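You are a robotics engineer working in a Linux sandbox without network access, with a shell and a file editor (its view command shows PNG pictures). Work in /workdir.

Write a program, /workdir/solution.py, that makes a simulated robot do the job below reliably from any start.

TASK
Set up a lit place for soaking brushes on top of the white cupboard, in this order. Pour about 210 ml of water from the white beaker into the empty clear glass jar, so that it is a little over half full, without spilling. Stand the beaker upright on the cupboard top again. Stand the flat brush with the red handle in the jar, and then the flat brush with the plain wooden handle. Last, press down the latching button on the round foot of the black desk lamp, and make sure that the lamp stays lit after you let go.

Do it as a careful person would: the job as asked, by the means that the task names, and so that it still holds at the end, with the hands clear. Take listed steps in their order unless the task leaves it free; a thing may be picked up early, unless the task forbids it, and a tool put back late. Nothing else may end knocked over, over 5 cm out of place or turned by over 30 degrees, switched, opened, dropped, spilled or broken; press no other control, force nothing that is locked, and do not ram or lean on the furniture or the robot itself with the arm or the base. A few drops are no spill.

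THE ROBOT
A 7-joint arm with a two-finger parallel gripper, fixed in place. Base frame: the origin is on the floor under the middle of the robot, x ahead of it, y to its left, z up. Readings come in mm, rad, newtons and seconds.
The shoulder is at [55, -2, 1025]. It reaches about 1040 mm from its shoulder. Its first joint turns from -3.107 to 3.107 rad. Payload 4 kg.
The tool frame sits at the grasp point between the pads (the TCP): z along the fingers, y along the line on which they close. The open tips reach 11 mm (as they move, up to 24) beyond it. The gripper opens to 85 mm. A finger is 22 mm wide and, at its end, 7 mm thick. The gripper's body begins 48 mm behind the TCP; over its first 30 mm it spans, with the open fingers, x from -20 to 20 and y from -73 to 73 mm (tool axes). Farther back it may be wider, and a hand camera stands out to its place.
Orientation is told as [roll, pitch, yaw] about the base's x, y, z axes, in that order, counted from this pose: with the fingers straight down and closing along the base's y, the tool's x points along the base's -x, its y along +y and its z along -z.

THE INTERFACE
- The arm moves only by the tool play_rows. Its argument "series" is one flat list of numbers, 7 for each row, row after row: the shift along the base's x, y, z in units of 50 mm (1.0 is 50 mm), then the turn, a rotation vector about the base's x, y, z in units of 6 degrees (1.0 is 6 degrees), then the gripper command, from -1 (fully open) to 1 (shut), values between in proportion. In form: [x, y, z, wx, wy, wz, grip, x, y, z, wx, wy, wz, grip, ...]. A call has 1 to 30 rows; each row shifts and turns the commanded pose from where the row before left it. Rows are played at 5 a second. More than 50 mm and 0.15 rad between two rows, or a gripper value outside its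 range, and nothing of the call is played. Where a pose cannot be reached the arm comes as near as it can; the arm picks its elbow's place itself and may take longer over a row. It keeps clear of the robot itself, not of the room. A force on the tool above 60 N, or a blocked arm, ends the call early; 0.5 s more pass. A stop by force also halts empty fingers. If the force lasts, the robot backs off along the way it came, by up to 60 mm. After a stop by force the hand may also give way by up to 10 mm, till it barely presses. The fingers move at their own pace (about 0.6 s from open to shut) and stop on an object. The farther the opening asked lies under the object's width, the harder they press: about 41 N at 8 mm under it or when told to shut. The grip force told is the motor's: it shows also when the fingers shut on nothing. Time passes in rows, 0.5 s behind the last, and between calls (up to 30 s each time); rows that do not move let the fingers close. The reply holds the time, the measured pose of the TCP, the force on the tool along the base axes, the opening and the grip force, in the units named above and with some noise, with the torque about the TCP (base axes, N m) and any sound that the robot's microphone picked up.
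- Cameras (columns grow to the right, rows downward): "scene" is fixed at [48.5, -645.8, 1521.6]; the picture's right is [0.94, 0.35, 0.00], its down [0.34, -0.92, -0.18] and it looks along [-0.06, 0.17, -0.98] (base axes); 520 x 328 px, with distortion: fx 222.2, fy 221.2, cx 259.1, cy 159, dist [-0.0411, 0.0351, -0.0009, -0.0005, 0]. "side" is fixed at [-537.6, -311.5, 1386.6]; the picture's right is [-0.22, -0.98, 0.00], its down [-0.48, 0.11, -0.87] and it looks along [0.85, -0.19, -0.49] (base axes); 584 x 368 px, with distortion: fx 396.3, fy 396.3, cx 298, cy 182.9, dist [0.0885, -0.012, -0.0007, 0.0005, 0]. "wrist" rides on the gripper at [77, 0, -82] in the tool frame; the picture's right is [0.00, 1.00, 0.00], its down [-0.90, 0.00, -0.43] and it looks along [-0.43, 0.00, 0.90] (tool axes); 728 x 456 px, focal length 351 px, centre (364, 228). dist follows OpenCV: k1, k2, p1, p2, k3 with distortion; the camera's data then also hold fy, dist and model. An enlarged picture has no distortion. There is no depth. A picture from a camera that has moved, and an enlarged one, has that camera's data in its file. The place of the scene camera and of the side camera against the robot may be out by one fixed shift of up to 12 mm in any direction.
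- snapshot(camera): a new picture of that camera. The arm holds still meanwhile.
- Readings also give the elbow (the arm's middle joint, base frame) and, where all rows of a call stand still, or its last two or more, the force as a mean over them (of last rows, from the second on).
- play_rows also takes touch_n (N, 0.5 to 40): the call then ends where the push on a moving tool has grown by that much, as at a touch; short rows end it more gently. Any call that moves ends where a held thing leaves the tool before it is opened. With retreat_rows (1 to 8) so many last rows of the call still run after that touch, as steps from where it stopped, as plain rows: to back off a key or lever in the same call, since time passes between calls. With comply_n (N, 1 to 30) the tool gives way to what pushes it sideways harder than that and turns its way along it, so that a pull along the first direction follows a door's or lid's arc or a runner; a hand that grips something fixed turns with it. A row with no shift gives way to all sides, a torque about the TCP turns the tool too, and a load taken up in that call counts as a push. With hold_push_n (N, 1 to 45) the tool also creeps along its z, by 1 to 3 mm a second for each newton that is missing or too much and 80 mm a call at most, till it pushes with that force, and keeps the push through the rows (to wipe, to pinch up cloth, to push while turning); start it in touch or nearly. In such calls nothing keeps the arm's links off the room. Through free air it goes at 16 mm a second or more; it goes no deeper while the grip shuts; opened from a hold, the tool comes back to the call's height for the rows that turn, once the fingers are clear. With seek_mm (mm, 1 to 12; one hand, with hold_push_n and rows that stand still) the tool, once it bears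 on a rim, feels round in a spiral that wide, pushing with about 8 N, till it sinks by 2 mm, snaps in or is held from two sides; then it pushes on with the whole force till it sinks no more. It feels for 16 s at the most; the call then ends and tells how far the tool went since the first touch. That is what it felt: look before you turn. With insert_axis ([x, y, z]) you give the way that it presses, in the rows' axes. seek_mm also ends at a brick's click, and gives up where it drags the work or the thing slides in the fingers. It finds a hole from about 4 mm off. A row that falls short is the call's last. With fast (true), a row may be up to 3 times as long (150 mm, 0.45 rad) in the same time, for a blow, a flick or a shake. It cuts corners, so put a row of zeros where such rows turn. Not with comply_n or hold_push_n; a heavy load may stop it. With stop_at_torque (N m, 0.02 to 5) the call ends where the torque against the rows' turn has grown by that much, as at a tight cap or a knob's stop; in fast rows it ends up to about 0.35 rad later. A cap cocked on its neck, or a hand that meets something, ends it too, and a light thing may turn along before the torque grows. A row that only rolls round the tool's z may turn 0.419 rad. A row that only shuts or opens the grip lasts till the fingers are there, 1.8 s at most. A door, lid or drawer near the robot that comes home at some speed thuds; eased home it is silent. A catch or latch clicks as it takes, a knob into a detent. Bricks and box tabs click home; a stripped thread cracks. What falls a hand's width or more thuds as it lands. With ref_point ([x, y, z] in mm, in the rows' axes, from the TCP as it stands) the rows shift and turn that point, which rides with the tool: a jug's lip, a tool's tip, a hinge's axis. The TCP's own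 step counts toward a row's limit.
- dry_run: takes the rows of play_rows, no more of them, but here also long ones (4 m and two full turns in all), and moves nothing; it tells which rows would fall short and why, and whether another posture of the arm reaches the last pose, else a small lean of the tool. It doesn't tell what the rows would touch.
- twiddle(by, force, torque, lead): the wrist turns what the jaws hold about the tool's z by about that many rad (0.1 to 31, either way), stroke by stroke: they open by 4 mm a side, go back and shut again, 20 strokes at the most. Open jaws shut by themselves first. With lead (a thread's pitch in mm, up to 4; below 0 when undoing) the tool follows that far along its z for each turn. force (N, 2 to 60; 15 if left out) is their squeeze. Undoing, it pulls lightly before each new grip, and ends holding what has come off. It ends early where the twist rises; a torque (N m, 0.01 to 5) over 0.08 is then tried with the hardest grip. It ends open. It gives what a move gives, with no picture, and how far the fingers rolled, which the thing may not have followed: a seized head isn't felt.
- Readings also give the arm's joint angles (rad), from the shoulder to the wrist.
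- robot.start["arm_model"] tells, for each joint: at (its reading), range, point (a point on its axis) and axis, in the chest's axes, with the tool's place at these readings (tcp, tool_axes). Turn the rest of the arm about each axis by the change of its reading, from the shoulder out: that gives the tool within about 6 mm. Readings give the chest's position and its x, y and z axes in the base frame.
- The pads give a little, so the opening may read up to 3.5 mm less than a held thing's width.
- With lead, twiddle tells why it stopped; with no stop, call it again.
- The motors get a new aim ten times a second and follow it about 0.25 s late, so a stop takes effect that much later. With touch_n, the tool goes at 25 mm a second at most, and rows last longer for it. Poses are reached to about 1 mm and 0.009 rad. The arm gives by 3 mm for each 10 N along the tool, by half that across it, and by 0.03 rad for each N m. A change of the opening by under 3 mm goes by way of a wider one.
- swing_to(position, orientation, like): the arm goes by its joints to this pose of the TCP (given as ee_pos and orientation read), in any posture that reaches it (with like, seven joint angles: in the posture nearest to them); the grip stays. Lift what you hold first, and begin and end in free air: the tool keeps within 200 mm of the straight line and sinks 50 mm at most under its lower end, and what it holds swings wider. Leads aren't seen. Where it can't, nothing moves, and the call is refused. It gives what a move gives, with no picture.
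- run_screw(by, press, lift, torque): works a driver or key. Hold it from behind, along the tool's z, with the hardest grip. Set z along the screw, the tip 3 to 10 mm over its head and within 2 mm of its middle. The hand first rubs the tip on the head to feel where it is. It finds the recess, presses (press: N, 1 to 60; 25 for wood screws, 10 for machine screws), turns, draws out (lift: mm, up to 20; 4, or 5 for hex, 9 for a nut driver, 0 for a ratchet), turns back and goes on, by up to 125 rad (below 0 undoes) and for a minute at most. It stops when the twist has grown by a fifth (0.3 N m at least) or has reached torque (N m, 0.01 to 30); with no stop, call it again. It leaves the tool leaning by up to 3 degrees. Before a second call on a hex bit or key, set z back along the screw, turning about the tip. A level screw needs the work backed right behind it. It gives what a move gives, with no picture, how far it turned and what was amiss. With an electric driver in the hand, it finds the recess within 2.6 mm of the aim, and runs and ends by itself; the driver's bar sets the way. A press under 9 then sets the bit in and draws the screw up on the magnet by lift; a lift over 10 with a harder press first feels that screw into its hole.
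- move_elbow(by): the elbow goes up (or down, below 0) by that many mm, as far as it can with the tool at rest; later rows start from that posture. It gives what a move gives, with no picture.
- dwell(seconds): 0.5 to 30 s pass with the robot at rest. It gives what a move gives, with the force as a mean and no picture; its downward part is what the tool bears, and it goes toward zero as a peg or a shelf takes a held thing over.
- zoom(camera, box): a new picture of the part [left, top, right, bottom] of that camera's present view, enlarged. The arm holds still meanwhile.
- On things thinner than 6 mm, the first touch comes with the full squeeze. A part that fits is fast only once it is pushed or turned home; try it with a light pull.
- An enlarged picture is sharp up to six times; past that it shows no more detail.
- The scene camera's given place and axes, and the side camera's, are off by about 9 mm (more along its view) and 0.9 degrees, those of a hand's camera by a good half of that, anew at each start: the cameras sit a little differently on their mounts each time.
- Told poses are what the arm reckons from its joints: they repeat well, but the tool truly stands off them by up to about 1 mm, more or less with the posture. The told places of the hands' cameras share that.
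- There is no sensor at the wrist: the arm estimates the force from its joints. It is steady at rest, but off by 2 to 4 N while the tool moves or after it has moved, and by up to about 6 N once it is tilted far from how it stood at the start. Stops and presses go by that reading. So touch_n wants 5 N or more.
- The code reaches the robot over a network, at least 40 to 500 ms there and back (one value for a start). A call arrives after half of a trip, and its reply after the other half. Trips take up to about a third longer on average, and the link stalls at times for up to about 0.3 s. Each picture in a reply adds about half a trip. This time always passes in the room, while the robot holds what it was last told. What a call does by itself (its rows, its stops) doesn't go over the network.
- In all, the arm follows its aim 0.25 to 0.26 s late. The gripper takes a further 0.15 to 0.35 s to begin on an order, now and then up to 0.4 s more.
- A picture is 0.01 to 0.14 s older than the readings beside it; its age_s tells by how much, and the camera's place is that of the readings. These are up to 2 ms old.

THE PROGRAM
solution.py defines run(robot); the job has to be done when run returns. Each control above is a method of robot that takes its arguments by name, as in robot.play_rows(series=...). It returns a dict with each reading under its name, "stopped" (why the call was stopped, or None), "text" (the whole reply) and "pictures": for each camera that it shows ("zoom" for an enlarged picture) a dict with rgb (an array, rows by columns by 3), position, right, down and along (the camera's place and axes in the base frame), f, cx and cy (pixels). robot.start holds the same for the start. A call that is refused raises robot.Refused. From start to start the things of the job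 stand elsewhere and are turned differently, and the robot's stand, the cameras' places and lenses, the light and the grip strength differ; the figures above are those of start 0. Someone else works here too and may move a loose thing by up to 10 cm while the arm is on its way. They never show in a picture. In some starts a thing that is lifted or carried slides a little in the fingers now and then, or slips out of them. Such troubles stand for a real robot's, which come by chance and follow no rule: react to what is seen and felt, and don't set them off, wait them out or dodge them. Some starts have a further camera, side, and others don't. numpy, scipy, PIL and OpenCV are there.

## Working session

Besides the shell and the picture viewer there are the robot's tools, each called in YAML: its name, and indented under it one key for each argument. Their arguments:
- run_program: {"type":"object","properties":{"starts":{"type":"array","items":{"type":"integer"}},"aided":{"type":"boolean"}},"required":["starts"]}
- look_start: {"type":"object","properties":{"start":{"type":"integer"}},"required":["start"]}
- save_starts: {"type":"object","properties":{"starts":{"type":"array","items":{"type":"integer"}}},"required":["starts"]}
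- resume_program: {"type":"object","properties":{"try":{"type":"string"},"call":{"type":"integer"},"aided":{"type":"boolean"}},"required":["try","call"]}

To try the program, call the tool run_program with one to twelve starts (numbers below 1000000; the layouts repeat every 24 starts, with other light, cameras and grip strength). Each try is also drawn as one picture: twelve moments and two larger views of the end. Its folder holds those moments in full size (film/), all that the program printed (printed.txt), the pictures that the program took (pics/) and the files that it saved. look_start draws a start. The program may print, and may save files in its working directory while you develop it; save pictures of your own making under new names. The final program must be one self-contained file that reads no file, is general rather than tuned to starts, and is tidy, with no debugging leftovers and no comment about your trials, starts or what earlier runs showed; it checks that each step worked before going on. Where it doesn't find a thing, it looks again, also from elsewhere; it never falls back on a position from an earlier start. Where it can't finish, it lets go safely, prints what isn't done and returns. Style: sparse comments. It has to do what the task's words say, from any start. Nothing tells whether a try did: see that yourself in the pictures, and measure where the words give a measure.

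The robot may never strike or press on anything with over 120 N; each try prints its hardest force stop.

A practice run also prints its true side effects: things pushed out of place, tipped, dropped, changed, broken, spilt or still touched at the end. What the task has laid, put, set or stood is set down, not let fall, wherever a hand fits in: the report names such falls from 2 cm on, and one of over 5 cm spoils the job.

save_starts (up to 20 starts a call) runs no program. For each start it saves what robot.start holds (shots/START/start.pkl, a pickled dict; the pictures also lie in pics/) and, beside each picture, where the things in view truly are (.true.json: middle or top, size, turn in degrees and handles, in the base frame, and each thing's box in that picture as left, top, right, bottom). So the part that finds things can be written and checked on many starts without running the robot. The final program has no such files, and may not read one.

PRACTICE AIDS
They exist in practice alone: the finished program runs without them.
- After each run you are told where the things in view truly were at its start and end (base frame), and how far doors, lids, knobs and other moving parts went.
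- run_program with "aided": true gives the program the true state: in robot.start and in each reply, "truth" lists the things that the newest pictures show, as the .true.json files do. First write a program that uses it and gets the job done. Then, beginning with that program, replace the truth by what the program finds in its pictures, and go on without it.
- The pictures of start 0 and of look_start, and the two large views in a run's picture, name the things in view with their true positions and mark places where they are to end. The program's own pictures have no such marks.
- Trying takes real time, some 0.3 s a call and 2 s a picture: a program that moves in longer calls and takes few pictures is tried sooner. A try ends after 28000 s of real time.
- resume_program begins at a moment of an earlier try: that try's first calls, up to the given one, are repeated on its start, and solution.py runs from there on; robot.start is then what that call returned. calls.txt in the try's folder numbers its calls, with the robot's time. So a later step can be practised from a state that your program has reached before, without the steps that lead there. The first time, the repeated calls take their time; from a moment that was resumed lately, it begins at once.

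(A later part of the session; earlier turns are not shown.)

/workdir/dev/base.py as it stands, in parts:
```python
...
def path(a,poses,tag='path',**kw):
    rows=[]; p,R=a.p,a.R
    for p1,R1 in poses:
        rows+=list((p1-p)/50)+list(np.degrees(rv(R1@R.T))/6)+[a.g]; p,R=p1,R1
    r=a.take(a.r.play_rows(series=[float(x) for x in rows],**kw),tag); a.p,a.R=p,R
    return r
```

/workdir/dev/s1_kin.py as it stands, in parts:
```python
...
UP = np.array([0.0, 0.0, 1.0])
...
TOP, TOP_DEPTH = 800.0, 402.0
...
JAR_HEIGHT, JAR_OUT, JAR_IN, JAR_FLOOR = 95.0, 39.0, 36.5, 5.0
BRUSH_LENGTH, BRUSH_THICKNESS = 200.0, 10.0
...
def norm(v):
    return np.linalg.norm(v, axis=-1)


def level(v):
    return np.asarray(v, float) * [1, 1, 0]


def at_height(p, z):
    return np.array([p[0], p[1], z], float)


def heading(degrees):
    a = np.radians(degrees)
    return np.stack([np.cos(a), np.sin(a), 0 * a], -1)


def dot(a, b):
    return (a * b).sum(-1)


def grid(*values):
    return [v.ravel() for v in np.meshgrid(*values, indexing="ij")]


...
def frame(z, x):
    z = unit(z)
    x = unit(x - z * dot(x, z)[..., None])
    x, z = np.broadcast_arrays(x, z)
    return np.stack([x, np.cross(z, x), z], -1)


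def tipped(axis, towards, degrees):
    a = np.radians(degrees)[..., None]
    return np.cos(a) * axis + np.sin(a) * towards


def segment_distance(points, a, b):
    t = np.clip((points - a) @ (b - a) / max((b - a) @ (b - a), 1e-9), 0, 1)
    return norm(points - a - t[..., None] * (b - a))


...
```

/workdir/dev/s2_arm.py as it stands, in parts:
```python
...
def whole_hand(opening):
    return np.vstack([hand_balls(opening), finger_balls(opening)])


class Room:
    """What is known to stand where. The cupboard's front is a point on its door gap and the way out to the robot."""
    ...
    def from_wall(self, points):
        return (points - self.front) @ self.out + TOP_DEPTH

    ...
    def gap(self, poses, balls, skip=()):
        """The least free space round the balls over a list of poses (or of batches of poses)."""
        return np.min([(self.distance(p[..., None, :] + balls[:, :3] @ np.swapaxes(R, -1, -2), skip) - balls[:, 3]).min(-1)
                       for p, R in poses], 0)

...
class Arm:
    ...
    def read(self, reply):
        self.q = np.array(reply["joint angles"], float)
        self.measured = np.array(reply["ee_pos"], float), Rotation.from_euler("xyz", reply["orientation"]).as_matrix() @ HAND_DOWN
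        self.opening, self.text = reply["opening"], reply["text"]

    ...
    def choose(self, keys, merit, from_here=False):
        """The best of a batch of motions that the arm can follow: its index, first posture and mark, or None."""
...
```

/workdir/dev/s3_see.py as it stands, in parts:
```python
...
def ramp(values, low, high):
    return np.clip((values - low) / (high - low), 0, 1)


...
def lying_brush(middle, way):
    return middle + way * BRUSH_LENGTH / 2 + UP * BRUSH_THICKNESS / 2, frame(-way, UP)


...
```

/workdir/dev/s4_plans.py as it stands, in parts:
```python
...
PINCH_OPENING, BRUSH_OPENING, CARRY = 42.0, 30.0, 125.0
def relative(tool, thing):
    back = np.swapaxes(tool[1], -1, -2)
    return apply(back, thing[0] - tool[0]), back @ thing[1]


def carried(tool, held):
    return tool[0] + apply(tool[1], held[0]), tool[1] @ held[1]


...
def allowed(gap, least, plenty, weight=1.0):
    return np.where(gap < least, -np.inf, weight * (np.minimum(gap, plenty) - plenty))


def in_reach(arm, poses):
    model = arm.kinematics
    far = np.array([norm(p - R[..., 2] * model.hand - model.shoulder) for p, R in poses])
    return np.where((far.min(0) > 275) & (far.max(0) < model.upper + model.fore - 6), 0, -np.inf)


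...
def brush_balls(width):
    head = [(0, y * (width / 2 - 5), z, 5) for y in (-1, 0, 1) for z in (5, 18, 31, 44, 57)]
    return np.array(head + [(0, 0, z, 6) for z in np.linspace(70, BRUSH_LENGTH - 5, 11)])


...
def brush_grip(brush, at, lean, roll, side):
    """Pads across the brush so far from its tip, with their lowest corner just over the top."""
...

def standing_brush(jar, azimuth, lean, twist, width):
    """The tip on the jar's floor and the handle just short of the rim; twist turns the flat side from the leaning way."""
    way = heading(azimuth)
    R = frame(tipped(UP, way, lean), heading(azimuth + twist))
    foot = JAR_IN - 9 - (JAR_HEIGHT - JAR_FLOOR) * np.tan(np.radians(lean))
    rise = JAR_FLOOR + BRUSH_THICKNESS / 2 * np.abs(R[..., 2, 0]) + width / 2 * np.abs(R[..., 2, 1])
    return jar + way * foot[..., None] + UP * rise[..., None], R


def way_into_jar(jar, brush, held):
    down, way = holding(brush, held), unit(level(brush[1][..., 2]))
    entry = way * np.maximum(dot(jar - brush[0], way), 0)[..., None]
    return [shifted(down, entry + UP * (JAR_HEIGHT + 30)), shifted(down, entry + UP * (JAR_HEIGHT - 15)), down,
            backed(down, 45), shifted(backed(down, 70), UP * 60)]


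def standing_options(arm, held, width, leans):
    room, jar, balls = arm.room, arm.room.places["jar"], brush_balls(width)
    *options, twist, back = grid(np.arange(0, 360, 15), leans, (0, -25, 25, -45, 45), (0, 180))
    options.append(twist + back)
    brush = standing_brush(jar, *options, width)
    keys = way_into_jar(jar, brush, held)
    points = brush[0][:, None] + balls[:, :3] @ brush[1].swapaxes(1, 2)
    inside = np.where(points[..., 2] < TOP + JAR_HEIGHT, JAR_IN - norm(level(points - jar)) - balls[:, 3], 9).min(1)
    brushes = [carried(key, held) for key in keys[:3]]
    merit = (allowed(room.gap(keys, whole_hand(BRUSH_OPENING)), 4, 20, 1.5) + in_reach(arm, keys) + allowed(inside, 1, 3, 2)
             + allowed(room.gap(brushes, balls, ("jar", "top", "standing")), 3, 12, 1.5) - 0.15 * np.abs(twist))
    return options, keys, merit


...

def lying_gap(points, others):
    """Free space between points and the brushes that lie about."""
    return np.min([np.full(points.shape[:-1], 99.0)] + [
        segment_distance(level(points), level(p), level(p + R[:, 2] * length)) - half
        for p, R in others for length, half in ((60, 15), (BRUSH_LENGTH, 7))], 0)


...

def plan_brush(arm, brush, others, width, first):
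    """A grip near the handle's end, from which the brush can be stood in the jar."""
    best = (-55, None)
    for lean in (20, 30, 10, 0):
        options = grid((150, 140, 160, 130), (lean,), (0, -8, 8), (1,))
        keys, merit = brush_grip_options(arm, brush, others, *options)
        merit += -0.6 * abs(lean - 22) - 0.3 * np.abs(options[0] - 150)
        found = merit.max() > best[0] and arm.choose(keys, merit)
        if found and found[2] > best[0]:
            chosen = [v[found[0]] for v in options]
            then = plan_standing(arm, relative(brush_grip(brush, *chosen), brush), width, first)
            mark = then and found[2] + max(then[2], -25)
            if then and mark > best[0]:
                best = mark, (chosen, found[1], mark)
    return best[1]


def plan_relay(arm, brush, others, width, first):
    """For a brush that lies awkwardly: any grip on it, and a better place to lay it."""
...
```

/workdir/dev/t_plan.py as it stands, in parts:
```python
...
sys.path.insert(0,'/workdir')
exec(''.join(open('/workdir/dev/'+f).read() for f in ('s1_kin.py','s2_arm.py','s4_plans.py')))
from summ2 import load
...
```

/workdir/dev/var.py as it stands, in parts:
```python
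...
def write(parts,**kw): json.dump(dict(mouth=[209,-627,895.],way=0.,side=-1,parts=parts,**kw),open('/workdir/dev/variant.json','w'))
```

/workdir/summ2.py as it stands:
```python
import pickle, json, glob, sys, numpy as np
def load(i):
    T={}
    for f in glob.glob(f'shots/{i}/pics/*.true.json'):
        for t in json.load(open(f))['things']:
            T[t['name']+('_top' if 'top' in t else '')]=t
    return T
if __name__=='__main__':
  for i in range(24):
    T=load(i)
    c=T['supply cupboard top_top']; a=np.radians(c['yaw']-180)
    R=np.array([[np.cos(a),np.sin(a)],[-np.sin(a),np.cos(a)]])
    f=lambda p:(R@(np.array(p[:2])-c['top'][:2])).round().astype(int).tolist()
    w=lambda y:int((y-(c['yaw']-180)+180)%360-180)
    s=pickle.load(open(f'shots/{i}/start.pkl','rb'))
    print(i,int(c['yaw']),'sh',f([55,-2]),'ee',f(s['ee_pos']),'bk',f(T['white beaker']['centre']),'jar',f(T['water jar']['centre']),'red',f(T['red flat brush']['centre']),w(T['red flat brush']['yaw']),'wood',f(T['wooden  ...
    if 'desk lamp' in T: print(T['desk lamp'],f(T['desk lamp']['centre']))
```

View /workdir/pics/a.png

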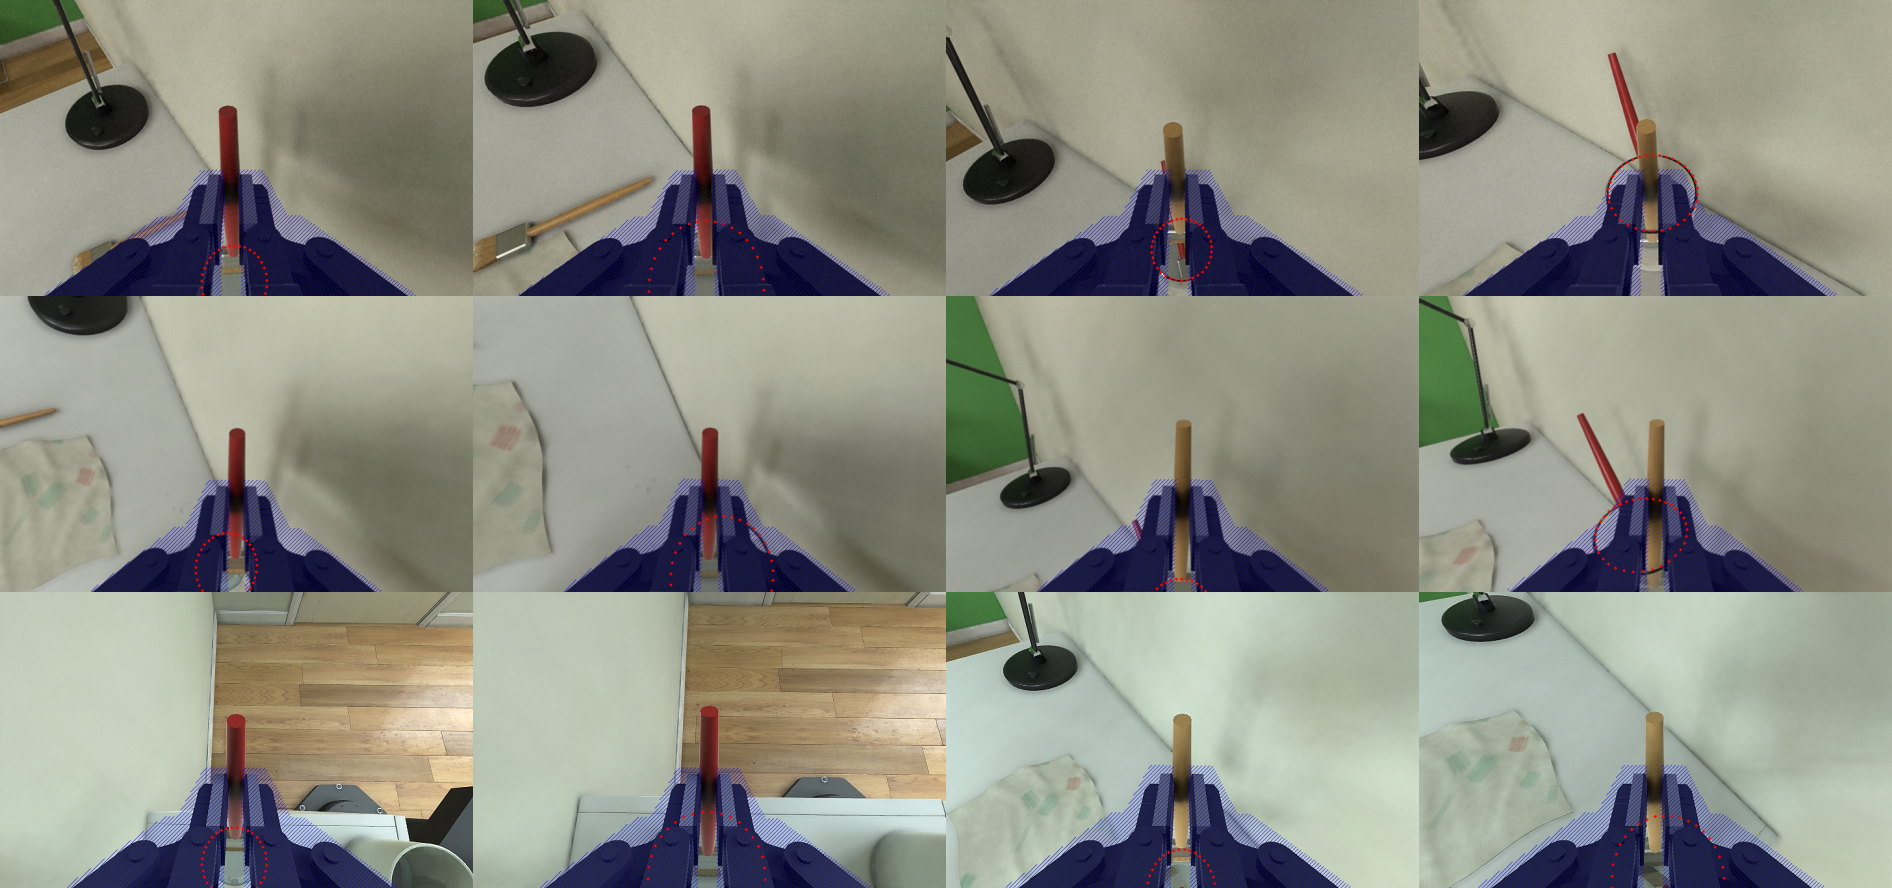

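```bash
cd /workdir/dev; cp s4_plans.py s4_plans.old; python3 - <<'E'
s=open('s4_plans.py').read()
a=s.index('def standing_brush('); b=s.index('def way_into_jar(')
s=s[:a]+'''def standing_brush(jar, azimuth, lean, inset, twist, width):
    """The tip on the jar's floor and the handle inset from the rim; twist turns the flat side from the leaning way."""
    way = heading(azimuth)
    R = frame(tipped(UP, way, lean), heading(azimuth + twist))
    foot = JAR_IN - inset - (JAR_HEIGHT - JAR_FLOOR) * np.tan(np.radians(lean))
    rise = JAR_FLOOR + BRUSH_THICKNESS / 2 * np.abs(R[..., 2, 0]) + width / 2 * np.abs(R[..., 2, 1])
    return jar + way * foot[..., None] + UP * rise[..., None], R


'''+s[b:]
a=s.index('def standing_options('); b=s.index('def lying_gap(')
s=s[:a]+'''def standing_options(arm, held, width, leans, insets):
    room, jar, balls = arm.room, arm.room.places["jar"], brush_balls(width)
    *options, twist, back = grid(np.arange(0, 360, 15), leans, insets, (0, -22, 22, -45, 45), (0, 180))
    options.append(twist + back)
    brush = standing_brush(jar, *options, width)
    keys = way_into_jar(jar, brush, held)
    points = brush[0][:, None] + balls[:, :3] @ brush[1].swapaxes(1, 2)
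    inside = (JAR_IN - norm(level(points - jar)) - balls[:, 3])[:, balls[:, 2] < 60].min(1)
    brushes = [carried(key, held) for key in keys[:3]]
    merit = (allowed(room.gap(keys, whole_hand(BRUSH_OPENING)), 4, 20, 1.5) + in_reach(arm, keys) + allowed(inside, 2, 6, 3)
             + allowed(room.gap(brushes, balls, ("jar", "top", "standing")), 3, 12, 1.5) - 0.15 * np.abs(twist))
    for tip, end in room.standing:
        passed = points[:, None] + UP * np.arange(0, JAR_HEIGHT + 30, 12)[:, None, None]
        gaps = np.minimum(segment_distance(passed, tip, end) - 6, segment_distance(passed, tip, tip + 0.26 * (end - tip)) - 12)
        merit += allowed((gaps - balls[:, 3]).min((1, 2)), -9, 4, 3)
    return options, keys, merit


def plan_standing(arm, held, width, blocked=()):
    """The first brush is leant as it will come to rest; the second goes in steeply beside it."""
    room = arm.room
    options, keys, merit = standing_options(arm, held, width, (4,), (9, 13, 17))
    if not room.standing:
        second = np.maximum(merit.reshape(24, -1).max(1), -40)
        beside = np.max([np.roll(second, k) for k in (-7, -6, -5, 5, 6, 7)], 0)
        options, keys, merit = standing_options(arm, held, width, (28, 20, 12), (9,))
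        at_rest = room.from_wall(room.places["jar"] + heading(options[0]) * 92)
        merit += beside[options[0] // 15] + 0.5 * (options[1] - 28) + 0.3 * np.minimum(at_rest, 0)
    for azimuth in blocked:
        merit -= 40 * ramp(dot(heading(options[0]), heading(azimuth)), 0.5, 1)
    found = arm.choose(keys, merit)
    return found and ([v[found[0]] for v in options], *found[1:])


'''+s[b:]
s=s.replace('others, width, first)','others, width)').replace('brush), width, first)','brush), width)')
open('s4_plans.py','w').write(s)
E
grep -n "first" s4_plans.py
cat > t_plan3.py <<'E'
import sys,pickle,time
sys.path.insert(0,'/workdir')
exec(''.join(open('/workdir/dev/'+f).read() for f in ('s1_kin.py','s2_arm.py','s3_see.py','s4_plans.py')))
import os; os.chdir('/workdir')
from summ2 import load
class Fake:
    class Refused(Exception): pass
def setup(i):
    r=Fake(); r.start=pickle.load(open(f'/workdir/shots/{i}/start.pkl','rb')); T=load(i)
    arm=Arm(r); c=T['supply cupboard top_top']; U=heading(c['yaw']-180.); V=np.cross(UP,U); C=np.array(c['top'])
    room=arm.room=Room(C+200*V,V,[p['position'] for k,p in r.start['pictures'].items() if k!='wrist'])
    room.places=dict(beaker=at_height(T['white beaker']['centre'],TOP),jar=at_height(T['water jar']['centre'],TOP),foot=C+250*U-90*V,button=C+203*U-60*V+UP*25)
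    return arm,room,T,U,V,C,c['yaw']-180
np.set_printoptions(precision=2,suppress=True,linewidth=200)
if __name__=='__main__':
 for i in map(int,sys.argv[1:]) if sys.argv[1:] else range(24):
    arm,room,T,U,V,C,y0=setup(i); out=[]
    w=lambda v:int((np.degrees(np.arctan2(v[1],v[0]))-y0+180)%360-180)
    uv=lambda p:(int((p-C)@U),int((p-C)@V))
    arm.q=np.array([-.8,.1,0,1.7,0,1.,0])
    B={wd:lying_brush(at_height(T[name]['centre'],TOP),heading(T[name]['yaw'])) for name,wd in (('red flat brush',24),('wooden paste brush',30))}
    for wd in (24,30):
        t=time.time(); br=B[wd]; others=[B[30]] if wd==24 else []
        f=plan_brush(arm,br,others,wd)
        if not f:
            r=plan_relay(arm,br,others,wd)
            if not r: out.append('NO RELAY'); continue
            out.append(f'relay {np.array(r[0])}')
            br=r[2]; f=plan_brush(arm,br,others,wd)
        held=relative(brush_grip(br,*f[0]),br)
        g=plan_standing(arm,held,wd)
        out.append(f'{np.array(f[0])} {int(f[-1])} az{w(heading(g[0][0]))} {np.array(g[0][1:])} {int(g[2])} {time.time()-t:.1f}s')
        if wd==30:
            b=standing_brush(room.places['jar'],*g[0],wd); balls=brush_balls(30); P=(b[0]+balls[:,:3]@b[1].T)+UP*np.arange(0,125,6)[:,None,None]; tip,end=room.standing[0]
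            out.append('gap %.1f'%(np.minimum(segment_distance(P,tip,end)-6,segment_distance(P,tip,tip+.26*(end-tip))-12)-balls[:,3]).min())
        b=standing_brush(room.places['jar'],g[0][0],np.array(33.),6,0,wd); room.standing+=[(b[0],b[0]+b[1][:,2]*200)]
    print(i,' | '.join(out),flush=True)
E
python3 t_plan3.py
```

```text
194:    """The first brush is leant as it will come to rest; the second goes in steeply beside it."""
0 [130   0  -8   1] -41 az0 [ 28   9 158] -9 0.3s | [150  20   0   1] -16 az90 [4 9 0] -8 0.6s | gap 4.6
1 [150  10  -8   1] -30 az-180 [ 28   9 202] -7 0.5s | [150  20   0   1] -17 az-105 [  4   9 180] -9 0.6s | gap 4.5
2 [150   0   8   1] -31 az-135 [ 28   9 180] -4 0.4s | relay [120   0   0  -1] | [150  20   0   1] -16 az150 [4 9 0] -11 1.1s | gap 4.5
3 [150  20   0   1] -12 az-15 [ 28   9 158] -6 0.5s | [130   0   0   1] -37 az60 [4 9 0] -9 0.3s | gap 4.5
4 relay [ 75 -15  -8   1] | [160  20  -8   1] -26 az-30 [ 28   9 158] -6 0.7s | relay [75 15 -8 -1] | [150  20   0   1] -14 az-105 [  4   9 180] -9 1.2s | gap 4.5
5 [150   0  -8   1] -29 az-60 [ 28   9 180] -4 0.3s | [150  10   8   1] -30 az-135 [  4   9 180] -9 0.6s | gap 4.5
6 [150  20   0   1] -13 az-180 [ 28   9 202] -7 0.6s | [150   0   0   1] -40 az-120 [  4  13 180] -34 0.5s | gap -0.8
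7 relay [100   0   0   1] | [150  20   0   1] -7 az-135 [ 28   9 180] -3 0.6s | relay [85  0  0  1] | [150  20   0   1] -13 az-45 [  4   9 180] -9 1.3s | gap 4.6
8 [150  20   0   1] -12 az-15 [ 28   9 158] -6 0.5s | [150  20   0   1] -16 az-105 [  4   9 180] -9 0.6s | gap 4.6
9 [150  20   0   1] -11 az-45 [ 28   9 180] -3 0.3s | relay [ 85 -15   0   1] | [150  10   0   1] -24 az-120 [  4   9 180] -14 1.3s | gap 4.5
10 relay [100   0   8  -1] | [150  10   0   1] -22 az165 [ 28   9 202] -7 1.6s | [130   0   0   1] -46 az-120 [  4  13 158] -28 0.4s | gap -0.6
11 [150  10   0   1] -13 az-149 [ 28   9 180] -3 0.5s | [150  20   0   1] -14 az-60 [  4   9 180] -9 0.6s | gap 4.6
12 relay [75  0  0 -1] | [150  30   0   1] -13 az60 [28  9  0] -5 1.0s | [150   0   0   1] -40 az120 [4 9 0] -44 0.3s | gap 2.7
13 [150  10   0   1] -14 az-165 [ 28   9 180] -4 0.5s | [150  20   0   1] -25 az135 [4 9 0] -14 0.6s | gap 2.7
14 [150  20   0   1] -11 az-135 [ 28   9 180] -2 0.4s | [150  20  -8   1] -41 az-60 [  4   9 180] -9 0.6s | gap 4.5
15 [150  20   0   1] -15 az-45 [ 28   9 180] -3 0.4s | relay [85  0 -8 -1] | [150  30   0   1] -17 az-135 [  4   9 180] -8 1.3s | gap 4.6
16 [150  10   0   1] -17 az165 [ 28   9 202] -7 0.7s | relay [75  0  8  1] | [150  30   0   1] -17 az-120 [  4   9 180] -9 1.5s | gap 4.5
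17 [150  20   0   1] -16 az-180 [ 28   9 202] -8 0.5s | [130   0   0   1] -46 az75 [4 9 0] -24 0.3s | gap 1.2
18 [150  20   0   1] -10 az-165 [ 28   9 202] -7 0.5s | [150  20   0   1] -19 az135 [4 9 0] -13 0.8s | gap 2.7
19 [140   0  -8   1] -38 az165 [ 28   9 202] -7 0.4s | [150  20   0   1] -14 az-120 [  4   9 180] -9 0.7s | gap 4.5
20 [150  30   0   1] -28 az-165 [ 28   9 202] -6 0.5s | relay [75  0  0 -1] | [150  20   0   1] -18 az135 [4 9 0] -14 1.5s | gap 2.7
21 [150  20   0   1] -9 az-120 [ 28   9 180] -3 0.3s | [150  20   0   1] -16 az-30 [  4   9 180] -9 0.5s | gap 4.6
22 [150  10  -8   1] -23 az-45 [ 28   9 180] -3 0.5s | [150  10   0   1] -24 az-135 [  4   9 180] -13 0.5s | gap 4.6
23 [150  10   0   1] -21 az-180 [ 28   9 202] -7 0.5s | [150  20  -8   1] -28 az-105 [  4   9 180] -10 0.4s | gap 4.5
```

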